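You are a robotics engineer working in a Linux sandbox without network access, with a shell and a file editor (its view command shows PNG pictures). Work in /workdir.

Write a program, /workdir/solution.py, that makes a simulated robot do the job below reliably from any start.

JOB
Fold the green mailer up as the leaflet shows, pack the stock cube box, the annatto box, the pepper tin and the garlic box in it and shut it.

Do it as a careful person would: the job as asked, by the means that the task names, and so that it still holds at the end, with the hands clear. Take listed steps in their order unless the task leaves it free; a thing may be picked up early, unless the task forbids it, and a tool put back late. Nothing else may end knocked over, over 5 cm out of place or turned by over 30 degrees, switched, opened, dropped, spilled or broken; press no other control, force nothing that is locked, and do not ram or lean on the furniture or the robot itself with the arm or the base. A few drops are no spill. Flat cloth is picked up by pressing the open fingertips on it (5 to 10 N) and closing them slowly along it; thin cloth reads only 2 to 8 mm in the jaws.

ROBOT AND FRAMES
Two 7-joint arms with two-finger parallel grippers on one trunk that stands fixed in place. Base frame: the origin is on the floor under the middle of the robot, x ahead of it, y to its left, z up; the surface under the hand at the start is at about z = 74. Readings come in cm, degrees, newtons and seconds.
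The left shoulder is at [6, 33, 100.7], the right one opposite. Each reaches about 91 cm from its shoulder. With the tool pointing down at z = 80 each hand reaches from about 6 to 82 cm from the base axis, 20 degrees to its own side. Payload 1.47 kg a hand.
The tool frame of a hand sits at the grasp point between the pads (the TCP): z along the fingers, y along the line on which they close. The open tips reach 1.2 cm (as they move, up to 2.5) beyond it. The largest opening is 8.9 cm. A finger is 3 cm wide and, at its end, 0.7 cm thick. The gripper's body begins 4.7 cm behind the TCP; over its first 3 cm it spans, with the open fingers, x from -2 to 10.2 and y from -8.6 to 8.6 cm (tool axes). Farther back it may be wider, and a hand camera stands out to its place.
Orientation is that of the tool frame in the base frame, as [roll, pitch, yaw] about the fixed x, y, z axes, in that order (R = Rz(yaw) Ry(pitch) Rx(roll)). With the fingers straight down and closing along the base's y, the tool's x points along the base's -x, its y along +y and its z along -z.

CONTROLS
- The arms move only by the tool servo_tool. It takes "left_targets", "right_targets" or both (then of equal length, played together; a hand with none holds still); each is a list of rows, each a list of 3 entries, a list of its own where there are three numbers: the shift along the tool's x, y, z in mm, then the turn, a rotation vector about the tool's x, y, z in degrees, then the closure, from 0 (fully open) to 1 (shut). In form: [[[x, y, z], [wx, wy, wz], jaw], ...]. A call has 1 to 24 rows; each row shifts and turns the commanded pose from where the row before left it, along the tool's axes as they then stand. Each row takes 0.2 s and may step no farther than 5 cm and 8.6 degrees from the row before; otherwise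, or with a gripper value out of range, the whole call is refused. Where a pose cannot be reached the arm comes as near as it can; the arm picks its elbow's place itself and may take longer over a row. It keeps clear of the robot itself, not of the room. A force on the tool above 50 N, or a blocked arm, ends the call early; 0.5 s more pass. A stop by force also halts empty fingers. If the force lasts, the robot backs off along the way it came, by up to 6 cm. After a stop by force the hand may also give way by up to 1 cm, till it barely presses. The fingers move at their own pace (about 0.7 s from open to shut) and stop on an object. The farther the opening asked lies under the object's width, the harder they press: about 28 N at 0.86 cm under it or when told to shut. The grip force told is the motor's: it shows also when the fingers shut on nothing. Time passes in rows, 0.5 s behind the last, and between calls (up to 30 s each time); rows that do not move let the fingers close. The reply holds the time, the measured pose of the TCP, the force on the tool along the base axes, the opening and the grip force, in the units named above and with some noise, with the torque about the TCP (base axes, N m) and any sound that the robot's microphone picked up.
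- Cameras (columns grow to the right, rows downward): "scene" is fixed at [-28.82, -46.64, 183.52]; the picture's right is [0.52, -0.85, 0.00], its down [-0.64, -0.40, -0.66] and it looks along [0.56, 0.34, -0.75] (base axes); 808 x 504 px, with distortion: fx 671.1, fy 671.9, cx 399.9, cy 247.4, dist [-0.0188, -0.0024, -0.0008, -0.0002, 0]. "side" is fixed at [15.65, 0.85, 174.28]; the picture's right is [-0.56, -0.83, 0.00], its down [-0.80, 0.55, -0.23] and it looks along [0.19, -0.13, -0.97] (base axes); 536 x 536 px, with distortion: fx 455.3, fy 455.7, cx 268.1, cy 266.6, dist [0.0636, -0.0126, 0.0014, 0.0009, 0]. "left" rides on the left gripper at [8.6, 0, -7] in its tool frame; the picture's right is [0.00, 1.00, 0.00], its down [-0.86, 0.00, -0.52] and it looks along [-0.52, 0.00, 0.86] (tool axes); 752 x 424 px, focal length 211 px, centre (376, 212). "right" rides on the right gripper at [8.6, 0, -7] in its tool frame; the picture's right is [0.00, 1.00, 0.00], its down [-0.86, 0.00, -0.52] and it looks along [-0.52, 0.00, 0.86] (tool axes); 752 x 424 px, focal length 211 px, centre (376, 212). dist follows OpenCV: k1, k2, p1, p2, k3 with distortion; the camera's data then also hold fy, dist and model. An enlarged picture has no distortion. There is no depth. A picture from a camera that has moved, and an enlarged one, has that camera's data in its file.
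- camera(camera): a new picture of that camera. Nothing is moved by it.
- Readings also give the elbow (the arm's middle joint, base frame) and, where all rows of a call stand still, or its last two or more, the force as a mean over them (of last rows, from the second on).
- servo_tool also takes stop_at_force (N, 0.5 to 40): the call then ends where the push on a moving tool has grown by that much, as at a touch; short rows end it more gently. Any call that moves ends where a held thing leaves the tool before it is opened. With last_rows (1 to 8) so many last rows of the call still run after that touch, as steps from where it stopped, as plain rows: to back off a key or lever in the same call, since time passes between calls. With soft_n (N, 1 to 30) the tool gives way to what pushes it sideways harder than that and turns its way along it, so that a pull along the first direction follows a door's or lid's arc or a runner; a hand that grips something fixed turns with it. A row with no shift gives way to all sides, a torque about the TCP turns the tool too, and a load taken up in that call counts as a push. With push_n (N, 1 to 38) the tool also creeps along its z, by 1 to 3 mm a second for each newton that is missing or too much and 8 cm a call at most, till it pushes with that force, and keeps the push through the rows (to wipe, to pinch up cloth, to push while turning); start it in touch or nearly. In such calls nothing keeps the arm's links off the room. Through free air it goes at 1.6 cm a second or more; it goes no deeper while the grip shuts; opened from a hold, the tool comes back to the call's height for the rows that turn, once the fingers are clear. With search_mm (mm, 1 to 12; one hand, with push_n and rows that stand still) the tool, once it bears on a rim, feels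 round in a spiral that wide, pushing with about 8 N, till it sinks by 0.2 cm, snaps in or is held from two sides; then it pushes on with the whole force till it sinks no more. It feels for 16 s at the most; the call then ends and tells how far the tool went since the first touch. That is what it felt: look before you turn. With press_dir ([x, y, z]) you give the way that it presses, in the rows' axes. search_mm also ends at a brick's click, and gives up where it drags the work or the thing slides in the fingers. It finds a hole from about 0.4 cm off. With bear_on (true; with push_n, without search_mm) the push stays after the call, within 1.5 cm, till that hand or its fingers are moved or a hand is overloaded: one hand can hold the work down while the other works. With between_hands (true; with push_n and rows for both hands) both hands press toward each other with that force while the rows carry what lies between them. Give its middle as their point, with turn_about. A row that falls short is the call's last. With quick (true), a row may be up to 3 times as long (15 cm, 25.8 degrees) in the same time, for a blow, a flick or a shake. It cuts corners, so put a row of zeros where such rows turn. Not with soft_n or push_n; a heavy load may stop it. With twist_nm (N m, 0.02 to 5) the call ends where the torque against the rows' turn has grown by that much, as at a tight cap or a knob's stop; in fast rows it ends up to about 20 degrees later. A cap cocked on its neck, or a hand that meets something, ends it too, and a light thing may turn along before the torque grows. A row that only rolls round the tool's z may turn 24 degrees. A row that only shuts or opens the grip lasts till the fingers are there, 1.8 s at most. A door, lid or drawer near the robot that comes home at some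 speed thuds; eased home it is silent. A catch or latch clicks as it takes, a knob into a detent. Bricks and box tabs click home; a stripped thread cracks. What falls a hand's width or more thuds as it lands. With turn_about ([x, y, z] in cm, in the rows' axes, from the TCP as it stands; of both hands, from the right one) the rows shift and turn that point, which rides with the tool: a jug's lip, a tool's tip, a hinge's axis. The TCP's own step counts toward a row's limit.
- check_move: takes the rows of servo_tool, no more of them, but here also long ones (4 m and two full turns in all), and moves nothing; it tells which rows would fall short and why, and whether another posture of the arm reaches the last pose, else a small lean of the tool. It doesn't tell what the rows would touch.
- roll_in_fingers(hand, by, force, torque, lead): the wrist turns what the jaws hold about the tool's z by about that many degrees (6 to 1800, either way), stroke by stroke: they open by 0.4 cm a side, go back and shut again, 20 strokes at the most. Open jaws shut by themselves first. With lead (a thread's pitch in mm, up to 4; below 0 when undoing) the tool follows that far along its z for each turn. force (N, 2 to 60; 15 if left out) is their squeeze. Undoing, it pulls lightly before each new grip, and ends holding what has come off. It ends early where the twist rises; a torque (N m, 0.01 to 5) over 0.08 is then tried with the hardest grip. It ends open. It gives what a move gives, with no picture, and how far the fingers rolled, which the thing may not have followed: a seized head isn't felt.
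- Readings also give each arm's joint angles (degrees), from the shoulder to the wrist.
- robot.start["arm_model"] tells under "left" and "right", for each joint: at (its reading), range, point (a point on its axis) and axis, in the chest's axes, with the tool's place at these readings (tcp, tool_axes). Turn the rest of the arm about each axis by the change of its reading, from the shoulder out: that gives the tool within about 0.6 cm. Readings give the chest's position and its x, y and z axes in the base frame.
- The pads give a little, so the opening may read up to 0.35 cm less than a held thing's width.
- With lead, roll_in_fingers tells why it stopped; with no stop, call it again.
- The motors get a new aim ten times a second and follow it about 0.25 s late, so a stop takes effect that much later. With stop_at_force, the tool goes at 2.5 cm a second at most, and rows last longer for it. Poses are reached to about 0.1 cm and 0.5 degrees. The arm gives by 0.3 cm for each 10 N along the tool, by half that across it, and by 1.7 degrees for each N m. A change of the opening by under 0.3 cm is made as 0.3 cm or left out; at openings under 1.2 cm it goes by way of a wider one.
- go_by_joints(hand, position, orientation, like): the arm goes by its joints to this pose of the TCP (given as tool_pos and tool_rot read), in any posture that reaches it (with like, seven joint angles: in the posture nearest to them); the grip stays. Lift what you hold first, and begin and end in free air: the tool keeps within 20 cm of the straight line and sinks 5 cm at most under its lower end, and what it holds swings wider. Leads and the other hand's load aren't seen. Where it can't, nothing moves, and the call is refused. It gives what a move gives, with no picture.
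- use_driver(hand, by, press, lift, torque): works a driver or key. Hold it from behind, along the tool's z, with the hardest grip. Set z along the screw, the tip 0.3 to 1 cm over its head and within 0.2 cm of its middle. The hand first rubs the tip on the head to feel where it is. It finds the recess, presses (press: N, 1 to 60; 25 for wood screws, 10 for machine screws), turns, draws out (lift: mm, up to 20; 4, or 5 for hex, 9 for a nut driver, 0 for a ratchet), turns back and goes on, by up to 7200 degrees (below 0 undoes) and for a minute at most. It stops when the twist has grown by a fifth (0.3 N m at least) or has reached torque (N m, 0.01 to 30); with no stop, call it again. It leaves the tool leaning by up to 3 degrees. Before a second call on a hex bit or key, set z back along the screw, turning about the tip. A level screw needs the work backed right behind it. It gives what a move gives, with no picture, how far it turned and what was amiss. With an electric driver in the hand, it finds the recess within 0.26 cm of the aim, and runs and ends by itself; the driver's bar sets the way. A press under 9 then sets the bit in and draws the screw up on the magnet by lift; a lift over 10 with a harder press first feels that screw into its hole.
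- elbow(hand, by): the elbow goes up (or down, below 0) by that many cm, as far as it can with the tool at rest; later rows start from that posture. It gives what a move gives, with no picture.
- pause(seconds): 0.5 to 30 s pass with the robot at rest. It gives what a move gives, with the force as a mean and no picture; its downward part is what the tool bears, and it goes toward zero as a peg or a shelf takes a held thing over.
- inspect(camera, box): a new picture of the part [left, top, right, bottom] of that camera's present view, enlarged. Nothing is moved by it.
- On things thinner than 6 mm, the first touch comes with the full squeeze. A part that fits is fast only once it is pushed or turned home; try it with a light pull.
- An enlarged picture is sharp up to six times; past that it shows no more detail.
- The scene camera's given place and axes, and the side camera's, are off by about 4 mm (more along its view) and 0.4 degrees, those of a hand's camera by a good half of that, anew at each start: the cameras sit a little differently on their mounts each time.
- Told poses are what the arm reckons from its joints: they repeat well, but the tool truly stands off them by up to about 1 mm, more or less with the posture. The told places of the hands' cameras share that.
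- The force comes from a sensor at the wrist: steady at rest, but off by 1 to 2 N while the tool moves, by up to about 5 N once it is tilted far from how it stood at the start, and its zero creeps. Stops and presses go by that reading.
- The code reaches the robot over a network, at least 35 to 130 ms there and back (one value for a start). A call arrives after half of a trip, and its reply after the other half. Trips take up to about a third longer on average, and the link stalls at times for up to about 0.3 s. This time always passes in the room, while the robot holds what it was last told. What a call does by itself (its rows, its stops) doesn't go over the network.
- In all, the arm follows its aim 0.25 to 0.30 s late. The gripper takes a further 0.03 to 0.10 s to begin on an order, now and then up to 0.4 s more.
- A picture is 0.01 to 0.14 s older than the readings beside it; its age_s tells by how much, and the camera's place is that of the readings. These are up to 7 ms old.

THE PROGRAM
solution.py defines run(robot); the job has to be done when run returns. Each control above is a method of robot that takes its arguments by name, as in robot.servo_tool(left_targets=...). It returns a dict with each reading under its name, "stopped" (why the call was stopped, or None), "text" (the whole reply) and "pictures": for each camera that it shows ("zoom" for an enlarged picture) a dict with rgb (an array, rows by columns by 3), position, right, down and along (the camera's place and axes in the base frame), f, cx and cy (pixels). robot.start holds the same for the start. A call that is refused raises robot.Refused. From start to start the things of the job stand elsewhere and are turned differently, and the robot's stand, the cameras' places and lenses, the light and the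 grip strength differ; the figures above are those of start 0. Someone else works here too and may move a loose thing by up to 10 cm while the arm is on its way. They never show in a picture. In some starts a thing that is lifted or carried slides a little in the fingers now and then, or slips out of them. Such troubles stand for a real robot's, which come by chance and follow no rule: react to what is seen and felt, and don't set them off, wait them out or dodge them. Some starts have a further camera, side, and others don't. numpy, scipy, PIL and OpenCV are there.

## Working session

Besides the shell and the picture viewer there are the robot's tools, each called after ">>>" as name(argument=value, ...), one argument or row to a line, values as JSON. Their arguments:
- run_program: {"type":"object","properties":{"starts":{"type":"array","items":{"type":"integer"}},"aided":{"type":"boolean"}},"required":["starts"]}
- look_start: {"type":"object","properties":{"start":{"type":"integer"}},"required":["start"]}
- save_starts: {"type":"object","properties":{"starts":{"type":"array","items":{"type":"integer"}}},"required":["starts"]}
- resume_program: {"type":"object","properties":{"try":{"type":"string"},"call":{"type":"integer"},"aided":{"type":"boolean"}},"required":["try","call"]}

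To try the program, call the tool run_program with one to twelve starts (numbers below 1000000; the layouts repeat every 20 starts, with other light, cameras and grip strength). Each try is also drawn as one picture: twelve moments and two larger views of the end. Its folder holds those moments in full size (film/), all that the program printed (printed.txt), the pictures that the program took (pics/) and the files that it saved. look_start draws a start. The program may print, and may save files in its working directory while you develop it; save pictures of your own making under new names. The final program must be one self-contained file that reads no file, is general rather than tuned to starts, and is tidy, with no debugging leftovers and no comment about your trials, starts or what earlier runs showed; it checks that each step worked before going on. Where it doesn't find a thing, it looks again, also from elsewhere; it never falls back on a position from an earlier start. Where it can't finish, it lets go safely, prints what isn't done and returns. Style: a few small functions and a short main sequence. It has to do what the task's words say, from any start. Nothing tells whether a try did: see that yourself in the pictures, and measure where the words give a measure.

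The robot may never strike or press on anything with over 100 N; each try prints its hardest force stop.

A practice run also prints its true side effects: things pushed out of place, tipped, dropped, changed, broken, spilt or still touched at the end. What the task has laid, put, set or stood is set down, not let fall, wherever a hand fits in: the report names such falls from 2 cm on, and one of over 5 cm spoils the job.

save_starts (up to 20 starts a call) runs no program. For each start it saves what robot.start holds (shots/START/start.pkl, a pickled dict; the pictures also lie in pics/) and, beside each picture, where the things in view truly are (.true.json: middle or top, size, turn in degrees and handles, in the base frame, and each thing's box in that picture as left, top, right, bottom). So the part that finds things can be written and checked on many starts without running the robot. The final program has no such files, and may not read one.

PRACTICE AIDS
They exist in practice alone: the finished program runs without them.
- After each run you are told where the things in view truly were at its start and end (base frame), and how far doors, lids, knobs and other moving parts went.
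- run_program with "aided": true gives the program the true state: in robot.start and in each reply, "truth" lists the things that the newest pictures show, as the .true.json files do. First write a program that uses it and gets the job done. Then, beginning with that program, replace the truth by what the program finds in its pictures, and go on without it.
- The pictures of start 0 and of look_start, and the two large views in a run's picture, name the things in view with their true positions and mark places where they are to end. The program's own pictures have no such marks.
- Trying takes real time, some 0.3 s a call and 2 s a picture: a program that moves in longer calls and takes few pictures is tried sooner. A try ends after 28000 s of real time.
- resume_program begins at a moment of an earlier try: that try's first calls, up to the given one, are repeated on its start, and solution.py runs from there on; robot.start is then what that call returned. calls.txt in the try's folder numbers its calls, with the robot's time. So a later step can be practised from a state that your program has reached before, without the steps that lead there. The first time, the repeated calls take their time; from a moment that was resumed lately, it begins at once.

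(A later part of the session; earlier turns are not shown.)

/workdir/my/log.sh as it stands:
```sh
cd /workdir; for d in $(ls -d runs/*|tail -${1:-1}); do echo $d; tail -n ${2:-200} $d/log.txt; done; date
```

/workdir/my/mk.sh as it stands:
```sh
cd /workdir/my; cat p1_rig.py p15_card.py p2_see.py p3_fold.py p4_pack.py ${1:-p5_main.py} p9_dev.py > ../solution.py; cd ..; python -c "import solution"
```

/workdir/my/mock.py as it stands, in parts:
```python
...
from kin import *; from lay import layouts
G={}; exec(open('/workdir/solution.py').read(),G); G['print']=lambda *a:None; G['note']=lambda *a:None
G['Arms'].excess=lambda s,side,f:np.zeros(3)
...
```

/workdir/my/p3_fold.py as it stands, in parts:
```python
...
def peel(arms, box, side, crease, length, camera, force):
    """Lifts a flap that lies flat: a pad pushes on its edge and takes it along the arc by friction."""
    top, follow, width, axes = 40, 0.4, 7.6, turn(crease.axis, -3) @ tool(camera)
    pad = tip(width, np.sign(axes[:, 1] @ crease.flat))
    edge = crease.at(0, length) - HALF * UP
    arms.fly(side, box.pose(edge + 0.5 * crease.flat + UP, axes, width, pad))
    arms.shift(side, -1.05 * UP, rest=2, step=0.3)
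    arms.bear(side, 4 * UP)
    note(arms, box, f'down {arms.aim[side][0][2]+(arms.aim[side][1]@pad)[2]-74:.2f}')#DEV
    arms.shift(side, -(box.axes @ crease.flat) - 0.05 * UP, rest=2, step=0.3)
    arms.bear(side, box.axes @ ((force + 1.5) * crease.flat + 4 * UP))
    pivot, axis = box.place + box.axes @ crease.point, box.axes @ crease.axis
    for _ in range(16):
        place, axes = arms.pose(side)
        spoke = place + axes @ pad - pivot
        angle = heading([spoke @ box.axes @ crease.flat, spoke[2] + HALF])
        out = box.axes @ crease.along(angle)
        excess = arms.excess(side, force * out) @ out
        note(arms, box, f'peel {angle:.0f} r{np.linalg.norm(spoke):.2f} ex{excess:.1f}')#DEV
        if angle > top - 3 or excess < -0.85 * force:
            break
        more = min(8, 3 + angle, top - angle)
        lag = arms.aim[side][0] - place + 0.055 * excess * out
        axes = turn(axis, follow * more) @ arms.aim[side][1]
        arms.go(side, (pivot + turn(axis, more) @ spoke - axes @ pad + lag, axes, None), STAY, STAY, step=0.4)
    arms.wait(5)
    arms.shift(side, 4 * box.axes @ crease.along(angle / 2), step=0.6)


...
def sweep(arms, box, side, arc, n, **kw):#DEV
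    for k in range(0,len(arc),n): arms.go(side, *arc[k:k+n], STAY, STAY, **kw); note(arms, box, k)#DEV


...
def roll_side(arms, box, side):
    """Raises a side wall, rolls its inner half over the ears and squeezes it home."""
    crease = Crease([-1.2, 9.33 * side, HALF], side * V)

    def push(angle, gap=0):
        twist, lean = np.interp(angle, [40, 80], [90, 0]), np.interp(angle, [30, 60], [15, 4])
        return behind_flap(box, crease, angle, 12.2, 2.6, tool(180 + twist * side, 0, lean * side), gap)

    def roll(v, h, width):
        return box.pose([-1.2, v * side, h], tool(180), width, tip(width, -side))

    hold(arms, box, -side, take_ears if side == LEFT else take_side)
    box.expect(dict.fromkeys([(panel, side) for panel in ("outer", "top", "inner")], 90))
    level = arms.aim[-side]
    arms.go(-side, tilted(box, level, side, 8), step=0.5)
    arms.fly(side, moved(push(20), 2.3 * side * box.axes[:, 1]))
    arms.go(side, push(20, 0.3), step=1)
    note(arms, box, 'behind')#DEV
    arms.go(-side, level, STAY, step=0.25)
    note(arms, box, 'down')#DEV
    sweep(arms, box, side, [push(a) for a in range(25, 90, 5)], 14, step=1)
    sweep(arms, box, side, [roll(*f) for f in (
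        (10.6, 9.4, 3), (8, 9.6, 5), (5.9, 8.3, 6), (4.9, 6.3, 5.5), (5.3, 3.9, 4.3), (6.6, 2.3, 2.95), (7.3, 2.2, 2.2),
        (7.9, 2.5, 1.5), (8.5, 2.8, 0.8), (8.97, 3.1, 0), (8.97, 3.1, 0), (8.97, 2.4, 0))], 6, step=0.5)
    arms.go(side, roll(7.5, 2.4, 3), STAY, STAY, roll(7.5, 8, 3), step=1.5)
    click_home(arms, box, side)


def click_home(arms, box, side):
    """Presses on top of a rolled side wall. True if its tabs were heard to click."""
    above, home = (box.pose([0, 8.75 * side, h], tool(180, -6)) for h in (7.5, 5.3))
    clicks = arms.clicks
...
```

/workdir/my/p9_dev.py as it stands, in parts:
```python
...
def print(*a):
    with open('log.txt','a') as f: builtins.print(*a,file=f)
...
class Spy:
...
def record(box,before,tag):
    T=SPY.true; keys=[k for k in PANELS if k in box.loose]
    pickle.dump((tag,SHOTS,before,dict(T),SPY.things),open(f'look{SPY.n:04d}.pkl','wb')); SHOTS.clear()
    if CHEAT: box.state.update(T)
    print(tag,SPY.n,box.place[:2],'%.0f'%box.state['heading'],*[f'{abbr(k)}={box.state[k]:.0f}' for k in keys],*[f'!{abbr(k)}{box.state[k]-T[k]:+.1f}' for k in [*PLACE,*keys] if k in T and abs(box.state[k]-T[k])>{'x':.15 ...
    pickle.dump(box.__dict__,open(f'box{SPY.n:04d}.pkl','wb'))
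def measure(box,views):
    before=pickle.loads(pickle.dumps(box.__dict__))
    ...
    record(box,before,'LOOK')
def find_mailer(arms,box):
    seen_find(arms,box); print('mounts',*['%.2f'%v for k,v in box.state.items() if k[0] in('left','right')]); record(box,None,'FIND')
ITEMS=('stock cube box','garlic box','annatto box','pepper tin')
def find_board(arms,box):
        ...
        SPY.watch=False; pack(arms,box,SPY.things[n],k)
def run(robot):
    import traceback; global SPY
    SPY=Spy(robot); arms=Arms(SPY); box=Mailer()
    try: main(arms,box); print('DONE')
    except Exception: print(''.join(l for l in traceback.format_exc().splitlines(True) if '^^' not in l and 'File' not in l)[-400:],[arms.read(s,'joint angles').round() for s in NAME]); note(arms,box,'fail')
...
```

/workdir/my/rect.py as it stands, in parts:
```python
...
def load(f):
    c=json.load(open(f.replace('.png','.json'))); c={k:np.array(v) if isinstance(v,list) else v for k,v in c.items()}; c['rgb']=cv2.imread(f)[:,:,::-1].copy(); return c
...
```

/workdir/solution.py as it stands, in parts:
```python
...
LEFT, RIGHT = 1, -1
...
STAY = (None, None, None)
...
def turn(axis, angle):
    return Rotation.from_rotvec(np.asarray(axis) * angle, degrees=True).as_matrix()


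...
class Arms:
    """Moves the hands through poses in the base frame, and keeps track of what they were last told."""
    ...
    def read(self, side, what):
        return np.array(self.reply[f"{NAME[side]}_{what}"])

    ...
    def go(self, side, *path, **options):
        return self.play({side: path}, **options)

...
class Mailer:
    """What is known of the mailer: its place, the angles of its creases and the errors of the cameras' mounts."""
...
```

>>> run_program(
  starts=[0,17],
  aided=true,
)

```text
start 0: the program ran to its end; ended at 678 s after 332 calls; force stops 2, the hardest at 60 N; side effects: none; picture: runs/057_start0/film.png
truly, at the start (base frame, cm): green mailer middle [34.1, 6.5, 74.1], turned -96.0 degrees; stock cube box middle [48.9, -22.3, 75.8], turned 162.0 degrees; green mailer inside top [34.5, 6.5, 74.3], turned -96.0 degrees; annatto box middle [47.1, -29.1, 75.8], turned 155.0 degrees; pepper tin middle [43.8, -35.3, 75.8], turned 161.0 degrees; garlic box middle [42.0, -42.1, 75.8], turned 157.0 degrees; green mailer right lid wing middle [49.4, -5.4, 74.1], turned to 0.0 degrees (shut 90.0, open 0.0); green mailer right back ear middle [41.0, -5.6, 74.1], turned to 0.0 degrees (shut 90.0, open 0.0); green mailer lid middle [50.4, 4.8, 74.1], turned to -0.0 degrees (shut 90.0, open 0.0); green mailer back wall middle [42.4, 5.7, 74.1], turned to -0.0 degrees (shut 90.0, open 0.0); seasoning board middle [45.2, -32.9, 75.6], turned 159.0 degrees; green mailer tuck flap middle [58.2, 4.0, 74.1], turned to -0.0 degrees (shut 90.0, open 0.0); green mailer right outer wall middle [32.8, -5.6, 74.1], turned to -0.0 degrees (shut 90.0, open 0.0); green mailer right wall top middle [32.5, -8.9, 74.1], turned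 to 0.0 degrees (shut 90.0, open 0.0); green mailer left lid wing middle [51.6, 15.1, 74.1], turned to 0.0 degrees (shut 90.0, open 0.0); green mailer right inner wall middle [32.2, -12.0, 74.1], turned to 0.0 degrees (shut 90.0, open 0.0)
truly, at the end (base frame, cm): green mailer middle [34.4, 3.4, 74.1], turned -96.0 degrees; stock cube box middle [48.9, -22.3, 75.8], turned 162.0 degrees; green mailer inside top [34.8, 3.4, 74.3], turned -96.0 degrees; annatto box middle [47.1, -29.1, 75.8], turned 155.0 degrees; pepper tin middle [43.8, -35.3, 75.8], turned 161.0 degrees; garlic box middle [42.0, -42.1, 75.8], turned 157.0 degrees; green mailer right lid wing middle [38.8, -7.4, 85.3], turned to 0.3 degrees (shut 90.0, open 0.0); green mailer left lid wing middle [40.9, 13.1, 85.3], turned to -1.1 degrees (shut 90.0, open 0.0); green mailer tuck flap middle [39.7, 2.9, 93.0], turned to 1.2 degrees (shut 90.0, open 0.0); green mailer right inner wall middle [33.4, -7.1, 80.9], turned to 38.8 degrees (shut 90.0, open 0.0); green mailer right wall top middle [33.1, -9.5, 79.0], turned to 55.3 degrees (shut 90.0, open 0.0); green mailer left wall top middle [35.3, 12.4, 80.0], turned to 81.2 degrees (shut 90.0, open 0.0); green mailer lid middle [39.9, 2.9, 85.2], turned to 2.4 degrees (shut 90.0, open 0.0); green mailer left outer wall middle [35.3, 12.7, 77.1], turned to 89.6 degrees (shut 90.0, open 0.0); green mailer right outer wall middle [33.3, -7.7, 76.4], turned to 50.5 degrees (shut 90.0, open 0.0); green mailer right back ear middle [36.6, -5.9, 77.0], turned to 89.5 degrees (shut 90.0, open 0.0)
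truly, parts that move: green mailer right lid wing turns from 90 (shut) to 0 (open) degrees: 0 at the start, 0 to 0.4 on the way, 0.3 at the end; green mailer right back ear turns from 90 (shut) to 0 (open) degrees: 0 at the start, -22.6 to 151.1 on the way, 89.5 at the end; green mailer lid turns from 90 (shut) to 0 (open) degrees: -0 at the start, -0.1 to 15.3 on the way, 2.4 at the end; green mailer back wall turns from 90 (shut) to 0 (open) degrees: -0 at the start, -0.1 to 145.9 on the way, 88.3 at the end; green mailer tuck flap turns from 90 (shut) to 0 (open) degrees: -0 at the start, -0 to 3.5 on the way, 1.2 at the end; green mailer right outer wall turns from 90 (shut) to 0 (open) degrees: -0 at the start, -0 to 90.4 on the way, 50.5 at the end; green mailer right wall top turns from 90 (shut) to 0 (open) degrees: 0 at the start, -0.5 to 99.3 on the way, 55.3 at the end; green mailer left lid wing turns from 90 (shut) to 0 (open) degrees: 0 at the start, -3.5 to 0.4 on the way, -1.1 at the end

start 17: the program ran to its end; ended at 390 s after 178 calls; force stops 0; side effects: none; picture: runs/057_start17/film.png
truly, at the start (base frame, cm): green mailer middle [32.2, -1.9, 74.1], turned -57.0 degrees; stock cube box middle [52.8, -37.5, 75.8], turned 63.0 degrees; green mailer inside top [32.6, -1.7, 74.3], turned -57.0 degrees; annatto box middle [46.3, -34.7, 75.8], turned 56.0 degrees; pepper tin middle [40.7, -30.5, 75.8], turned 62.0 degrees; garlic box middle [34.2, -27.7, 75.8], turned 58.0 degrees; seasoning board middle [42.9, -32.2, 75.6], turned 60.0 degrees; green mailer back wall middle [39.2, 2.6, 74.1], turned to -0.0 degrees (shut 90.0, open 0.0); green mailer right back ear middle [45.2, -7.1, 74.1], turned to 0.0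 degrees (shut 90.0, open 0.0); green mailer right outer wall middle [38.8, -12.2, 74.1], turned to -0.0 degrees (shut 90.0, open 0.0); green mailer lid middle [46.1, 7.0, 74.1], turned to -0.0 degrees (shut 90.0, open 0.0); green mailer right wall top middle [40.6, -14.9, 74.1], turned to 0.0 degrees (shut 90.0, open 0.0); green mailer right lid wing middle [51.7, -1.7, 74.1], turned to 0.0 degrees (shut 90.0, open 0.0); green mailer right inner wall middle [42.3, -17.6, 74.1], turned to 0.0 degrees (shut 90.0, open 0.0); green mailer front wall middle [25.3, -6.4, 74.1], turned to 0.0 degrees (shut 90.0, open 0.0); green mailer right front ear middle [31.5, -15.9, 74.1], turned to -0.0 degrees (shut 90.0, open 0.0)
truly, at the end (base frame, cm): green mailer middle [32.5, -1.9, 74.2], turned -56.0 degrees; stock cube box middle [52.8, -37.5, 75.8], turned 63.0 degrees; green mailer inside top [32.9, -1.7, 74.3], turned -56.0 degrees; annatto box middle [46.3, -34.7, 75.8], turned 56.0 degrees; pepper tin middle [40.7, -30.5, 75.8], turned 62.0 degrees; garlic box middle [34.2, -27.7, 75.8], turned 58.0 degrees; green mailer left lid wing middle [40.6, 15.8, 74.2], turned to 0.4 degrees (shut 90.0, open 0.0); green mailer left back ear middle [33.1, 12.1, 74.2], turned to 0.3 degrees (shut 90.0, open 0.0); green mailer right front ear middle [32.0, -15.9, 74.2], turned to -0.0 degrees (shut 90.0, open 0.0); green mailer right inner wall middle [42.9, -17.5, 74.2], turned to -0.0 degrees (shut 90.0, open 0.0); green mailer right wall top middle [41.1, -14.8, 74.2], turned to -0.0 degrees (shut 90.0, open 0.0); seasoning board middle [42.9, -32.2, 75.6], turned 60.0 degrees; green mailer right outer wall middle [39.3, -12.1, 74.2], turned to 0.0 degrees (shut 90.0, open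 0.0); green mailer left wall top middle [24.0, 11.0, 74.2], turned to -0.0 degrees (shut 90.0, open 0.0); green mailer left inner wall middle [22.2, 13.6, 74.2], turned to -0.0 degrees (shut 90.0, open 0.0); green mailer left outer wall middle [25.8, 8.3, 74.2], turned to 0.0 degrees (shut 90.0, open 0.0)
truly, parts that move: green mailer back wall turns from 90 (shut) to 0 (open) degrees: -0 at the start, -0.1 to -0 on the way, -0 at the end; green mailer right back ear turns from 90 (shut) to 0 (open) degrees: 0 at the start, 0 to 0.3 on the way, 0.3 at the end; green mailer right outer wall turns from 90 (shut) to 0 (open) degrees: -0 at the start, -0 to -0 on the way, 0 at the end; green mailer lid turns from 90 (shut) to 0 (open) degrees: -0 at the start, -0 to 0.2 on the way, 0.2 at the end; green mailer right wall top turns from 90 (shut) to 0 (open) degrees: 0 at the start, 0 to 0 on the way, -0 at the end; green mailer right lid wing turns from 90 (shut) to 0 (open) degrees: 0 at the start, 0 to 0.4 on the way, 0.4 at the end; green mailer right inner wall turns from 90 (shut) to 0 (open) degrees: 0 at the start, 0 to 0 on the way, -0 at the end; green mailer front wall turns from 90 (shut) to 0 (open) degrees: 0 at the start, 0 to 0.8 on the way, 0.7 at the end
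```

```bash
cd /workdir && sh my/log.sh 2 90 | grep -v 'peel [0-9]'
```

```text
runs/057_start0
  peel -0 r16.49 ex1.6 Fl[-2  1 25] Fr[-9  1  4]
  peeled back=11 front=0 Fl[ 0  0 23] M [ 0.2 -0.1  1.2] 1 11
  0 back=31 front=2 Fl[ 0  0 24] M [ 0.9 -0.1  3. ] 1 32
  5 back=58 front=5 Fl[ 0  0 23] Fr[-2  0  0] M [ 2.7 -0.   4.8] 1 59
  10 back=87 Fl[ 0  0 23] M [ 5.2 -0.1  5.5] 1 87
  0 back=71 front=18 Fl[ 0  0 24] Fr[2 0 0] M [ 3.7 -0.   5.3] 1 71
  4 back=44 front=44 Fl[ 0  0 24] Fr[ 0 -4  3] M [ 1.7 -0.   4. ] 1 45
  0 front=89 M [0.4 0.  0.2] 0 
  0 Rfe=-6 front=140 lid=-0 Lfe=-6 Fr[-1  0  3] M [0.3 0.1 0.2] 0 
  held Rfe=-8 Lfe=-8 Fr[0 0 3] M [0.3 0.1 0.2] 1 
LOOK 83 [34.3  6.7] -6 front=84 back=43
STEP 83 set_back
  0 tuck=2 Rbe=-3 Rfe=-1 lid=15 front=83 back=136 Fr[-2 -1 23]
  0 back=138 lid=3 Rbe=-6 Fl[0 0 4] Fr[-2 -1 23]
  borne back=144 Rbe=-16 Fl[ 4 -1 10] Fr[-2 -1 23]
  held back=146 Rbe=-23 Fl[ 4 -1  8] Fr[-2  0 23]
  STOP 108 stopped in row 5 (right hand): the held thing left the tool; the commanded 
LOOK 118 [34.3  6.6] -6 front=84 back=87 lid=3 Lbe=-10 Rbe=-10
SPOT [34.1  3.4 74. ] -6
LOOK 135 [34.2  3.3] -6 front=83 back=84 lid=3 Lbe=-10 Rbe=-10
SPOT [34.1  3.4 74. ] -6
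STEP 135 fold_ear -1 front
  0 Rfe=71 Lfe=-1 Lbe=-10 Rbe=-10 front=88 back=84 Fl[ 0  0 21]
  8 Rfe=154 front=78 Fl[-1  1 20]
LOOK 156 [34.2  3.3] -6 front=76 back=84 lid=3 Lbe=-10 Rfe=91 Rbe=-10
STEP 156 fold_ear -1 back
  0 Rfe=91 Rbe=66 back=93 Fl[-1  0 20] Fr[ 2 -2  0]
  8 Rbe=151 front=85 back=76 Fl[-1  0 20] Fr[-2 -2  0]
LOOK 170 [34.2  3.3] -6 front=84 back=69 lid=1 Lbe=-10 Rfe=91 Rbe=90
STEP 170 nudge back
  0 Lw=-4 lid=6 back=93 Fl[-1  0 19]
  0 Lw=-1 back=87 lid=3 Fl[ 0  0 19]
LOOK 182 [34.2  3.3] -6 front=84 back=87 lid=3 Lbe=-10 Rfe=91 Rbe=90
STEP 182 fold_ear 1 front
  STOP 183 stopped in row 5 (left hand): the held thing left the tool; the commanded p
LOOK 191 [34.2  3.4] -6 front=84 back=86 lid=3 Lbe=-10 Rfe=91 Rbe=90
  0 Lfe=68 Rbe=91 M [ 0.4 -0.2  0.2] -2 
  8 Lfe=156
LOOK 211 [34.2  3.3] -6 front=83 back=86 lid=3 Lfe=92 Lbe=-10 Rfe=90 Rbe=90
STEP 211 fold_ear 1 back
  0 Lfe=92 Lbe=70 M [-0.3 -0.   0.2] 2 
  8 Lbe=154
LOOK 225 [34.2  3.3] -6 front=83 back=86 lid=3 Lfe=92 Lbe=92 Rfe=90 Rbe=90
STEP 225 roll_side 1
  behind Ro=7 M [ 0.  -0.1  1.4] 0 7
  down Li=5 Ro=1 Lt=5 Lo=10 M [0.  0.  0.3] 0 1
  0 Lo=80 front=83
  0 Lt=89 Li=62 Lo=89 Lfe=90 Lbe=92 Fl[1 0 2]
  6 Lt=72 Li=109 Lbe=90
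  HEARD 240 'heard: click, click'
  pressed Lt=83 Li=96 Fl[-5  1 17]
LOOK 245 [34.2  3.3] -6 front=84 back=86 lid=3 Lfe=89 Lbe=89 Lo=90 Lt=83 Li=96 Rfe=90 Rbe=90
STEP 245 roll_side -1
LOOK 253 [34.2  3.3] -6 front=88 back=88 lid=3 Rfe=90 Rbe=90
  behind front=88 M [-0.1 -0.   1.4] -1 8
  down Ri=5 Rt=5 Ro=10 M [-0.1 -0.1  0.3] 0 1
  0 Ro=81
  0 Rt=99 Ri=48 Ro=90 Fr[ 0 -1  3]
  6 Rt=84 Ri=82 Ro=89 Fl[ 0 -2  0] Fr[0 2 2]
  STOP 274 stopped in row 6 (right hand): the held thing left the tool; the commanded 
  pressed Ri=55 Rfe=96 Rbe=96 Rt=69 Fr[-4 -4 19]
NO CLICK
LOOK 280 [34.2  3.3] -6 front=88 back=88 lid=2 Rfe=91 Rbe=90 Ro=51 Rt=62 Ri=48
STEP 280 roll_side -1
  behind Rt=54 Ro=41 M [-0.   0.1  1.4] 0 8
  down
  0 Ri=42 Rfe=91
  STOP 291 stopped in row 23 (right hand): the force on the tool passed its limit at 5
Trying again: stopped in row 23 (right hand): the force on the tool passed its limit at 58 N (the readings are from after the stop); the commanded pose is now the measured one
LOOK 303 [34.3  3.4] -6 front=88 back=88 lid=2 Rfe=91 Rbe=90 Ro=49 Rt=55 Ri=42
STEP 303 roll_side -1
  behind Li=98 Ro=49 M [-0.1 -0.   1.4] 0 8
  down
  0
  STOP 320 stopped in row 23 (right hand): the force on the tool passed its limit at 6
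Trying again: stopped in row 23 (right hand): the force on the tool passed its limit at 60 N (the readings are from after the stop); the commanded pose is now the measured one
LOOK 332 [34.4  3.4] -6 front=88 back=89 lid=2 Rfe=91 Rbe=90 Ro=50 Rt=55 Ri=39
Traceback (most recent call last):
<run_path>.Failed: roll side did not work
 [array([  39.,  -34.,  -18.,  136.,  -10.,   77., -144.]), array([  43.,  -28.,  -13.,  132.,   -6.,   75., -149.])]
  fail Ri=39 Lt=81 Rbe=90 back=89
runs/057_start17
mounts -0.25 0.02 0.06 -0.08 0.37 0.21 -0.09 0.18 0.11 -0.13 0.47 -0.43
FIND 32 [32.2 -1.9] 33
STEP 32 crease_walls
  down -0.06 Fl[-1  0 22] Fr[0 0 3]
  peel -0 r16.48 ex0.8 Fl[-1  0 22] Fr[-8  1  4]
  STOP 54 stopped in row 4 (right hand): the held thing left the tool; the commanded 
  peeled Fl[ 0  4 28]
  0 Fl[ 0  4 27]
  5 Fl[ 0  4 27]
  10 Fl[ 0  4 27]
  0 Fl[ 0  4 27]
  4 Fl[ 0  3 27]
  0
  0 Fr[0 1 2]
  held Fr[0 1 3]
LOOK 81 [32.3 -1.9] 33 front=0 back=-0
STEP 81 crease_walls
  down -0.08 Fl[-1  2 24] Fr[ 0 -1  4]
  peel -0 r16.49 ex0.5 Fl[-1  2 24] Fr[-8  0  4]
  STOP 102 stopped in row 3 (right hand): the held thing left the tool; the commanded 
  peeled Fl[-2  7 28]
  0 Fl[-2  7 28]
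  5 Fl[-1  6 27]
  10 Fl[-1  6 27]
  0 Fl[-1  6 27]
  4 Fl[-1  6 27]
  0
  0 Fr[0 0 2]
  held Fr[0 0 2]
LOOK 129 [32.4 -1.9] 33 front=1 back=-0
STEP 129 crease_walls
  down -0.13 Fl[-2  2 23] Fr[0 0 3]
  peel -0 r16.42 ex1.2 Fl[-2  2 23] Fr[-9  0  4]
  STOP 151 stopped in row 4 (right hand): the held thing left the tool; the commanded 
  peeled Fl[-1  4 28]
  0 Fl[-1  4 28]
  5 Fl[-1  4 28]
  10 Fl[-1  4 28]
  0 Fl[-1  3 28]
  4 Fl[-1  3 28]
  0
  0 Fr[0 1 2]
  held Fr[0 1 2]
LOOK 178 [32.5 -1.9] 34 front=1 back=-0
Traceback (most recent call last):
<run_path>.Failed: crease walls did not work
 [array([  46.,  -33.,  -16.,  136.,   -9.,   77., -146.]), array([  39.,  -37.,  -15.,  138.,   -9.,   78., -146.])]
  fail
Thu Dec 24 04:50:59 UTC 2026
```

```bash
cd /workdir && head -14 runs/057_start0/log.txt; grep -B1 -A5 'down -0' runs/057_start17/log.txt | head -24; sed -n 46,56p runs/057_start17/calls.txt | cut -c1-250; sed -n 44,55p runs/057_start17/joints.txt
```

```text
mounts -0.13 0.01 -0.10 0.05 0.14 0.43 -0.06 0.13 0.16 0.15 -0.03 0.44
FIND 32 [34.1  6.5] -6
STEP 32 crease_walls
  down -0.14 Fl[-3  1 25] Fr[0 1 4]
  peel -0 r16.49 ex1.6 Fl[-2  1 25] Fr[-9  1  4]
  peel 2 r16.39 ex-1.5 back=2 Fl[-1  1 24] Fr[-6 -1  0] M [ 0.1 -0.1  0.3] 1 2
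  peel 7 r16.37 ex-0.9 back=6 front=2 Fl[-1  1 24] Fr[-7  1  0] M [ 0.1 -0.1  0.7] 1 6
  peel 15 r16.34 ex-1.4 back=12 front=5 Fl[-1  0 24] Fr[-6  0  0] M [ 0.2 -0.1  1.4] 1 13
  peel 23 r16.30 ex-0.8 back=18 front=7 lid=2 Fl[-1  0 24] Fr[-7  1  1] M [ 0.4 -0.1  2.1] 1 20
  peel 31 r16.29 ex-1.5 back=28 Fl[ 0  0 24] Fr[-6  1  1] M [ 0.7 -0.1  2.7] 1 28
  peel 39 r16.26 ex-0.9 back=36 Fl[ 0  0 23] Fr[-6  1  3] M [ 1.1 -0.1  3.4] 1 36
  peeled back=11 front=0 Fl[ 0  0 23] M [ 0.2 -0.1  1.2] 1 11
  0 back=31 front=2 Fl[ 0  0 24] M [ 0.9 -0.1  3. ] 1 32
  5 back=58 front=5 Fl[ 0  0 23] Fr[-2  0  0] M [ 2.7 -0.   4.8] 1 59
STEP 32 crease_walls
  down -0.06 Fl[-1  0 22] Fr[0 0 3]
  peel -0 r16.48 ex0.8 Fl[-1  0 22] Fr[-8  1  4]
  STOP 54 stopped in row 4 (right hand): the held thing left the tool; the commanded 
  peel 3 r15.90 ex-7.1 Fl[ 0  4 28]
  peeled Fl[ 0  4 28]
  0 Fl[ 0  4 27]
--
STEP 81 crease_walls
  down -0.08 Fl[-1  2 24] Fr[ 0 -1  4]
  peel -0 r16.49 ex0.5 Fl[-1  2 24] Fr[-8  0  4]
  STOP 102 stopped in row 3 (right hand): the held thing left the tool; the commanded 
  peel 4 r16.12 ex-7.6 Fl[-1  7 28]
  peeled Fl[-2  7 28]
  0 Fl[-2  7 28]
--
STEP 129 crease_walls
  down -0.13 Fl[-2  2 23] Fr[0 0 3]
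  peel -0 r16.42 ex1.2 Fl[-2  2 23] Fr[-9  0  4]
  STOP 151 stopped in row 4 (right hand): the held thing left the tool; the commanded 
  peel 3 r15.94 ex-7.5 Fl[-1  4 28]
  peeled Fl[-1  4 28]
  0 Fl[-1  4 28]
46 75.1 s servo_tool
47 76.3 s servo_tool
48 77.5 s servo_tool
49 78.7 s servo_tool
50 79.9 s servo_tool
51 81.7 s servo_tool
52 82.9 s servo_tool
53 84.1 s servo_tool
54 85.6 s servo_tool
55 86.6 s servo_tool
56 92.2 s pause
50 s [ 54  17 -24 137  76  39  -7] [ 46  -1   0 162  -2  16 -75]
51 s [ 54  17 -24 137  76  39  -7] [ 46   0   0 160  -2  17 -75]
52 s [ 54  17 -24 137  76  39  -7] [ 46   0   0 160  -2  17 -75]
53 s [ 54  17 -24 137  76  39  -7] [ 46   0   0 160  -2  18 -75]
54 s [ 54  17 -24 138  76  38  -7] [ 46  -1   0 160  -2  20 -76]
55 s [ 54  17 -24 137  75  39  -6] [ 46  -1   0 159  -2  20 -75]
56 p [ 54  17 -24 137  75  39  -6] [ 46  -1   0 159  -2  20 -75]
57 s [ 54  17 -24 137  75  39  -6] [ 47  -8   1 167  -2  19 -74]
58 s [ 54  17 -24 137  75  39  -6] [ 39  -9   6 169 -12   8 -66]
59 s [ 54  17 -24 137  75  39  -6] [ 44 -17   2 163  -5  23 -72]
60 s [ 54  17 -24 137  75  39  -6] [ 44 -13   0 147  -2  38 -77]
61 s [ 54  17 -24 137  75  39  -6] [ 43   2  -1 125   0  51 -81]
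```

```bash
cd /workdir && python - <<'E'
p='my/p9_dev.py'; s=open(p).read()
s=s.replace("""    pickle.dump(box.__dict__,open(f'box{SPY.n:04d}.pkl','wb'))
""","""    A=SPY.arms; pickle.dump((box.__dict__,{k:v for k,v in A.__dict__.items() if k not in('robot','holds')},{s:w.__name__ for s,w in A.holds.items()},SPY.true,SPY.things,SPY.n),open(f'box{SPY.n:04d}.pkl','wb'))
""")
s=s.replace("""def find_mailer(arms,box):
""","""def find_mailer(arms,box):
    if RESUME: return
""")
s=s.replace("""    SPY=Spy(robot); arms=Arms(SPY); box=Mailer()
""","""    SPY=Spy(robot); box=Mailer()
    if RESUME:
        arms=Arms.__new__(Arms); box.__dict__,arms.__dict__,h,SPY.true,SPY.things,SPY.n=pickle.load(open(RESUME,'rb')); arms.robot=SPY; arms.holds={s:globals()[w] for s,w in h.items()}
    else: arms=Arms(SPY)
    SPY.arms=arms
""")
s=s.replace("def run(robot):","""seen_shift=shift_mailer
def shift_mailer(arms,box,board,way,*a):
    if not (RESUME and (box.state['lid']>30 or way==take_front and box.state['front ear',RIGHT]>50)): seen_shift(arms,box,board,way,*a)
def run(robot):""")
s+="RESUME=None\n"
open(p,'w').write(s)

p='my/p3_fold.py'; s=open(p).read()
s=s.replace("40, 0.4, 7.6, turn(crease.axis, -3) @","40, 0.4, 8.5, turn(crease.axis, -3.8) @")
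a=s.index("    sweep(arms, box, side, [roll(*f) for f in ("); b=s.index("    click_home(arms, box, side)\n")
s=s[:a]+"""    sweep(arms, box, side, [roll(*f) for f in (
        (10.6, 10.2, 3), (8.25, 10.7, 5), (6, 10.4, 6), (4.6, 8.5, 6.3), (4.1, 6.4, 6.3), (4.45, 4.5, 5.3), (5.5, 2.85, 4.2, -3),
        (6.7, 1.9, 3.1, -5))], 2, step=0.5)
    for h in (1.7, 1.3, 1, 1):
        sweep(arms, box, side, [roll(7, h, 2.7, -5), roll(8.4, h + 0.1, 1.3, -4), roll(8.97, h + 0.1, 0), STAY, STAY], 5, step=0.3)
        print('  w',arms.read(side, "gripper_width"))#DEV
        if arms.read(side, "gripper_width") < 1.2:
            break
    arms.go(side, roll(7.5, 2, 3), STAY, STAY, roll(7.5, 8, 3), step=1.5)
"""+s[b:]
open(p,'w').write(s)
E
cat > my/from.sh <<'E'
# usage: from.sh <run folder name> <call>
cd /workdir; sh my/mk.sh; python - "$1" "$2" <<'P'
import sys,base64
d=open(f'/workdir/runs/{sys.argv[1]}/box{int(sys.argv[2]):04d}.pkl','rb').read()
s=open('/workdir/solution.py').read().replace("pickle.load(open(RESUME,'rb'))","pickle.loads(RESUME)").replace('RESUME=None',f'RESUME={d!r}')
open('/workdir/solution.py','w').write(s)
P
E
sh my/from.sh 057_start0 253
```

```text
(no output)
```

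>>> resume_program(
  try="057_start0",
  call=253,
  aided=true,
)

```text
start 0: the program crashed; ended at 532 s after 0 calls; force stops 0; side effects: none; picture: runs/058_start0/film.png
truly, at the start (base frame, cm): green mailer middle [34.1, 6.5, 74.1], turned -96.0 degrees; stock cube box middle [48.9, -22.3, 75.8], turned 162.0 degrees; green mailer inside top [34.5, 6.5, 74.3], turned -96.0 degrees; annatto box middle [47.1, -29.1, 75.8], turned 155.0 degrees; pepper tin middle [43.8, -35.3, 75.8], turned 161.0 degrees; garlic box middle [42.0, -42.1, 75.8], turned 157.0 degrees; green mailer right lid wing middle [49.4, -5.4, 74.1], turned to 0.0 degrees (shut 90.0, open 0.0); green mailer right back ear middle [41.0, -5.6, 74.1], turned to 0.0 degrees (shut 90.0, open 0.0); green mailer lid middle [50.4, 4.8, 74.1], turned to -0.0 degrees (shut 90.0, open 0.0); green mailer back wall middle [42.4, 5.7, 74.1], turned to -0.0 degrees (shut 90.0, open 0.0); seasoning board middle [45.2, -32.9, 75.6], turned 159.0 degrees; green mailer tuck flap middle [58.2, 4.0, 74.1], turned to -0.0 degrees (shut 90.0, open 0.0); green mailer right outer wall middle [32.8, -5.6, 74.1], turned to -0.0 degrees (shut 90.0, open 0.0); green mailer right wall top middle [32.5, -8.9, 74.1], turned to 0.0 degrees (shut 90.0, open 0.0); green mailer left lid wing middle [51.6, 15.1, 74.1], turned to 0.0 degrees (shut 90.0, open 0.0); green mailer right inner wall middle [32.2, -12.0, 74.1], turned to 0.0 degrees (shut 90.0, open 0.0)
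truly, at the end (base frame, cm): green mailer middle [34.2, 3.3, 74.1], turned -96.0 degrees; stock cube box middle [48.9, -22.3, 75.8], turned 162.0 degrees; green mailer inside top [34.6, 3.2, 74.3], turned -96.0 degrees; annatto box middle [47.1, -29.1, 75.8], turned 155.0 degrees; pepper tin middle [43.8, -35.3, 75.8], turned 161.0 degrees; garlic box middle [42.0, -42.1, 75.8], turned 157.0 degrees; green mailer right lid wing middle [38.7, -7.6, 85.3], turned to 0.3 degrees (shut 90.0, open 0.0); green mailer left lid wing middle [41.0, 12.9, 85.3], turned to -1.2 degrees (shut 90.0, open 0.0); green mailer tuck flap middle [39.7, 2.7, 93.0], turned to 1.3 degrees (shut 90.0, open 0.0); green mailer left wall top middle [35.2, 12.3, 80.0], turned to 83.1 degrees (shut 90.0, open 0.0); green mailer lid middle [39.8, 2.7, 85.2], turned to 2.6 degrees (shut 90.0, open 0.0); green mailer left outer wall middle [35.2, 12.6, 77.1], turned to 89.5 degrees (shut 90.0, open 0.0); green mailer right back ear middle [36.3, -6.0, 77.0], turned to 89.6 degrees (shut 90.0, open 0.0); green mailer left inner wall middle [35.1, 11.9, 77.2], turned to 96.1 degrees (shut 90.0, open 0.0); green mailer left front ear middle [32.0, 12.6, 77.0], turned to 89.5 degrees (shut 90.0, open 0.0); green mailer left back ear middle [38.3, 11.9, 77.0], turned to 89.5 degrees (shut 90.0, open 0.0)
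truly, parts that move: green mailer right lid wing turns from 90 (shut) to 0 (open) degrees: 0 at the start, 0 to 0.4 on the way, 0.3 at the end; green mailer right back ear turns from 90 (shut) to 0 (open) degrees: 0 at the start, -22.6 to 151.1 on the way, 89.6 at the end; green mailer lid turns from 90 (shut) to 0 (open) degrees: -0 at the start, -0.1 to 15.3 on the way, 2.6 at the end; green mailer back wall turns from 90 (shut) to 0 (open) degrees: -0 at the start, -0.1 to 145.9 on the way, 87.5 at the end; green mailer tuck flap turns from 90 (shut) to 0 (open) degrees: -0 at the start, -0 to 3.5 on the way, 1.3 at the end; green mailer right outer wall turns from 90 (shut) to 0 (open) degrees: -0 at the start, -0 to 7.3 on the way, 0.7 at the end; green mailer right wall top turns from 90 (shut) to 0 (open) degrees: 0 at the start, -0.5 to 1 on the way, 0.8 at the end; green mailer left lid wing turns from 90 (shut) to 0 (open) degrees: 0 at the start, -3.5 to 0.4 on the way, -1.2 at the end
Traceback (most recent call last):
  File "solution.py", line 1016, in run
    arms=Arms.__new__(Arms); box.__dict__,arms.__dict__,h,SPY.true,SPY.things,SPY.n=pickle.loads(RESUME); arms.robot=SPY; arms.holds={s:globals()[w] for s,w in h.items()}
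                             ^^^^^^^^^^^^^^^^^^^^^^^^^^^^^^^^^^^^^^^^^^^^^^^^^^^^^^
ValueError: not enough values to unpack (expected 6, got 4)
```

```bash
cd /workdir && sh my/log.sh 1 90; sh my/mk.sh
```

```text
runs/058_start0
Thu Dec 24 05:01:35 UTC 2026tail: cannot open 'runs/058_start0/log.txt' for reading: No such file or directory
```

>>> run_program(
  starts=[17,9],
  aided=true,
)

```text
start 17: the program ran to its end; ended at 504 s after 238 calls; force stops 0; side effects: mailer right front ear is still touched; mailer right back ear is still touched; mailer left inner is still touched; picture: runs/059_start17/film.png
truly, at the start (base frame, cm): green mailer middle [32.2, -1.9, 74.1], turned -57.0 degrees; stock cube box middle [52.8, -37.5, 75.8], turned 63.0 degrees; green mailer inside top [32.6, -1.7, 74.3], turned -57.0 degrees; annatto box middle [46.3, -34.7, 75.8], turned 56.0 degrees; pepper tin middle [40.7, -30.5, 75.8], turned 62.0 degrees; garlic box middle [34.2, -27.7, 75.8], turned 58.0 degrees; seasoning board middle [42.9, -32.2, 75.6], turned 60.0 degrees; green mailer back wall middle [39.2, 2.6, 74.1], turned to -0.0 degrees (shut 90.0, open 0.0); green mailer right back ear middle [45.2, -7.1, 74.1], turned to 0.0 degrees (shut 90.0, open 0.0); green mailer right outer wall middle [38.8, -12.2, 74.1], turned to -0.0 degrees (shut 90.0, open 0.0); green mailer lid middle [46.1, 7.0, 74.1], turned to -0.0 degrees (shut 90.0, open 0.0); green mailer right wall top middle [40.6, -14.9, 74.1], turned to 0.0 degrees (shut 90.0, open 0.0); green mailer right lid wing middle [51.7, -1.7, 74.1], turned to 0.0 degrees (shut 90.0, open 0.0); green mailer right inner wall middle [42.3, -17.6, 74.1], turned to 0.0 degrees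 (shut 90.0, open 0.0); green mailer front wall middle [25.3, -6.4, 74.1], turned to 0.0 degrees (shut 90.0, open 0.0); green mailer right front ear middle [31.5, -15.9, 74.1], turned to -0.0 degrees (shut 90.0, open 0.0)
truly, at the end (base frame, cm): green mailer middle [37.1, 8.2, 74.2], turned -89.0 degrees; stock cube box middle [52.8, -37.5, 75.8], turned 63.0 degrees; green mailer inside top [37.5, 8.2, 74.3], turned -89.0 degrees; annatto box middle [46.3, -34.7, 75.8], turned 56.0 degrees; pepper tin middle [40.7, -30.5, 75.8], turned 62.0 degrees; garlic box middle [34.2, -27.7, 75.8], turned 58.0 degrees; green mailer left inner wall middle [36.9, 18.4, 83.4], turned to 5.4 degrees (shut 90.0, open 0.0); green mailer right front ear middle [33.9, -0.9, 77.2], turned to 90.7 degrees (shut 90.0, open 0.0); green mailer right back ear middle [40.4, -0.8, 77.0], turned to 90.4 degrees (shut 90.0, open 0.0); green mailer right outer wall middle [37.3, -4.1, 74.2], turned to 0.9 degrees (shut 90.0, open 0.0); green mailer left wall top middle [36.9, 18.5, 80.2], turned to 6.1 degrees (shut 90.0, open 0.0); green mailer left lid wing middle [42.7, 18.6, 85.2], turned to -1.2 degrees (shut 90.0, open 0.0); green mailer right wall top middle [37.4, -7.3, 74.2], turned to 0.5 degrees (shut 90.0, open 0.0); green mailer left outer wall middle [36.9, 18.0, 77.0], turned to 80.1 degrees (shut 90.0, open 0.0); green mailer left front ear middle [33.6, 17.0, 77.2], turned to 91.7 degrees (shut 90.0, open 0.0); green mailer right lid wing middle [43.1, -2.1, 85.2], turned to 0.3 degrees (shut 90.0, open 0.0)
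truly, parts that move: green mailer back wall turns from 90 (shut) to 0 (open) degrees: -0 at the start, -0.1 to 146.7 on the way, 87.1 at the end; green mailer right back ear turns from 90 (shut) to 0 (open) degrees: 0 at the start, -25 to 151.6 on the way, 90.4 at the end; green mailer right outer wall turns from 90 (shut) to 0 (open) degrees: -0 at the start, -0.7 to 7.6 on the way, 0.9 at the end; green mailer lid turns from 90 (shut) to 0 (open) degrees: -0 at the start, -0.1 to 15 on the way, 2.2 at the end; green mailer right wall top turns from 90 (shut) to 0 (open) degrees: 0 at the start, -0.4 to 0.6 on the way, 0.5 at the end; green mailer right lid wing turns from 90 (shut) to 0 (open) degrees: 0 at the start, 0 to 0.4 on the way, 0.3 at the end; green mailer right inner wall turns from 90 (shut) to 0 (open) degrees: 0 at the start, 0 to 0.6 on the way, 0.5 at the end; green mailer front wall turns from 90 (shut) to 0 (open) degrees: 0 at the start, 0 to 140.2 on the way, 83.2 at the end

start 9: the program ran to its end; ended at 457 s after 235 calls; force stops 0; side effects: none; picture: runs/059_start9/film.png
truly, at the start (base frame, cm): green mailer middle [40.1, 22.7, 74.1], turned -109.0 degrees; stock cube box middle [46.4, -3.9, 75.8], turned -132.0 degrees; green mailer inside top [40.5, 22.6, 74.3], turned -109.0 degrees; annatto box middle [51.9, -8.2, 75.8], turned -139.0 degrees; pepper tin middle [56.4, -13.7, 75.8], turned -133.0 degrees; garlic box middle [61.9, -18.0, 75.8], turned -137.0 degrees; green mailer back wall middle [48.0, 20.0, 74.1], turned to -0.0 degrees (shut 90.0, open 0.0); green mailer left back ear middle [51.5, 30.9, 74.1], turned to 0.0 degrees (shut 90.0, open 0.0); green mailer lid middle [55.7, 17.4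, 74.1], turned to -0.0 degrees (shut 90.0, open 0.0); green mailer left outer wall middle [44.1, 34.3, 74.1], turned to -0.0 degrees (shut 90.0, open 0.0); green mailer left lid wing middle [59.1, 27.2, 74.1], turned to 0.0 degrees (shut 90.0, open 0.0); green mailer left wall top middle [45.1, 37.4, 74.1], turned to 0.0 degrees (shut 90.0, open 0.0); green mailer right back ear middle [44.2, 9.3, 74.1], turned to 0.0 degrees (shut 90.0, open 0.0); green mailer front wall middle [32.3, 25.4, 74.1], turned to -0.0 degrees (shut 90.0, open 0.0); green mailer left inner wall middle [46.1, 40.4, 74.1], turned to 0.0 degrees (shut 90.0, open 0.0); green mailer left front ear middle [36.0, 36.1, 74.1], turned to -0.0 degrees (shut 90.0, open 0.0)
truly, at the end (base frame, cm): green mailer middle [40.1, 29.7, 74.2], turned -69.0 degrees; stock cube box middle [46.4, -3.9, 75.8], turned -132.0 degrees; green mailer inside top [40.5, 29.9, 74.3], turned -69.0 degrees; annatto box middle [51.9, -8.2, 75.8], turned -139.0 degrees; pepper tin middle [56.4, -13.7, 75.8], turned -133.0 degrees; garlic box middle [61.9, -18.0, 75.8], turned -137.0 degrees; green mailer left lid wing middle [44.8, 42.5, 84.7], turned to 0.2 degrees (shut 90.0, open 0.0); green mailer tuck flap middle [50.5, 33.7, 92.1], turned to 1.2 degrees (shut 90.0, open 0.0); green mailer right lid wing middle [52.2, 23.3, 84.7], turned to 0.4 degrees (shut 90.0, open 0.0); green mailer lid middle [48.4, 32.9, 84.6], turned to 2.3 degrees (shut 90.0, open 0.0); green mailer left back ear middle [42.3, 42.7, 76.6], turned to -8.8 degrees (shut 90.0, open 0.0); green mailer right front ear middle [40.2, 20.2, 77.2], turned to 91.0 degrees (shut 90.0, open 0.0); green mailer right inner wall middle [46.8, 12.3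, 74.2], turned to 0.6 degrees (shut 90.0, open 0.0); green mailer right back ear middle [47.2, 22.8, 77.5], turned to 89.7 degrees (shut 90.0, open 0.0); green mailer right wall top middle [45.7, 15.3, 74.2], turned to 0.6 degrees (shut 90.0, open 0.0); green mailer left inner wall middle [33.5, 47.1, 74.2], turned to -0.0 degrees (shut 90.0, open 0.0)
truly, parts that move: green mailer back wall turns from 90 (shut) to 0 (open) degrees: -0 at the start, -0.1 to 145.3 on the way, 70.5 at the end; green mailer left back ear turns from 90 (shut) to 0 (open) degrees: 0 at the start, -21.1 to 0.3 on the way, -8.8 at the end; green mailer lid turns from 90 (shut) to 0 (open) degrees: -0 at the start, -0.1 to 15.4 on the way, 2.3 at the end; green mailer left outer wall turns from 90 (shut) to 0 (open) degrees: -0 at the start, -0.1 to 0.2 on the way, -0 at the end; green mailer left lid wing turns from 90 (shut) to 0 (open) degrees: 0 at the start, 0 to 0.5 on the way, 0.2 at the end; green mailer left wall top turns from 90 (shut) to 0 (open) degrees: 0 at the start, 0 to 0.6 on the way, 0.6 at the end; green mailer right back ear turns from 90 (shut) to 0 (open) degrees: 0 at the start, -21.1 to 151.2 on the way, 89.7 at the end; green mailer front wall turns from 90 (shut) to 0 (open) degrees: -0 at the start, -0 to 139.9 on the way, 83.3 at the end
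```

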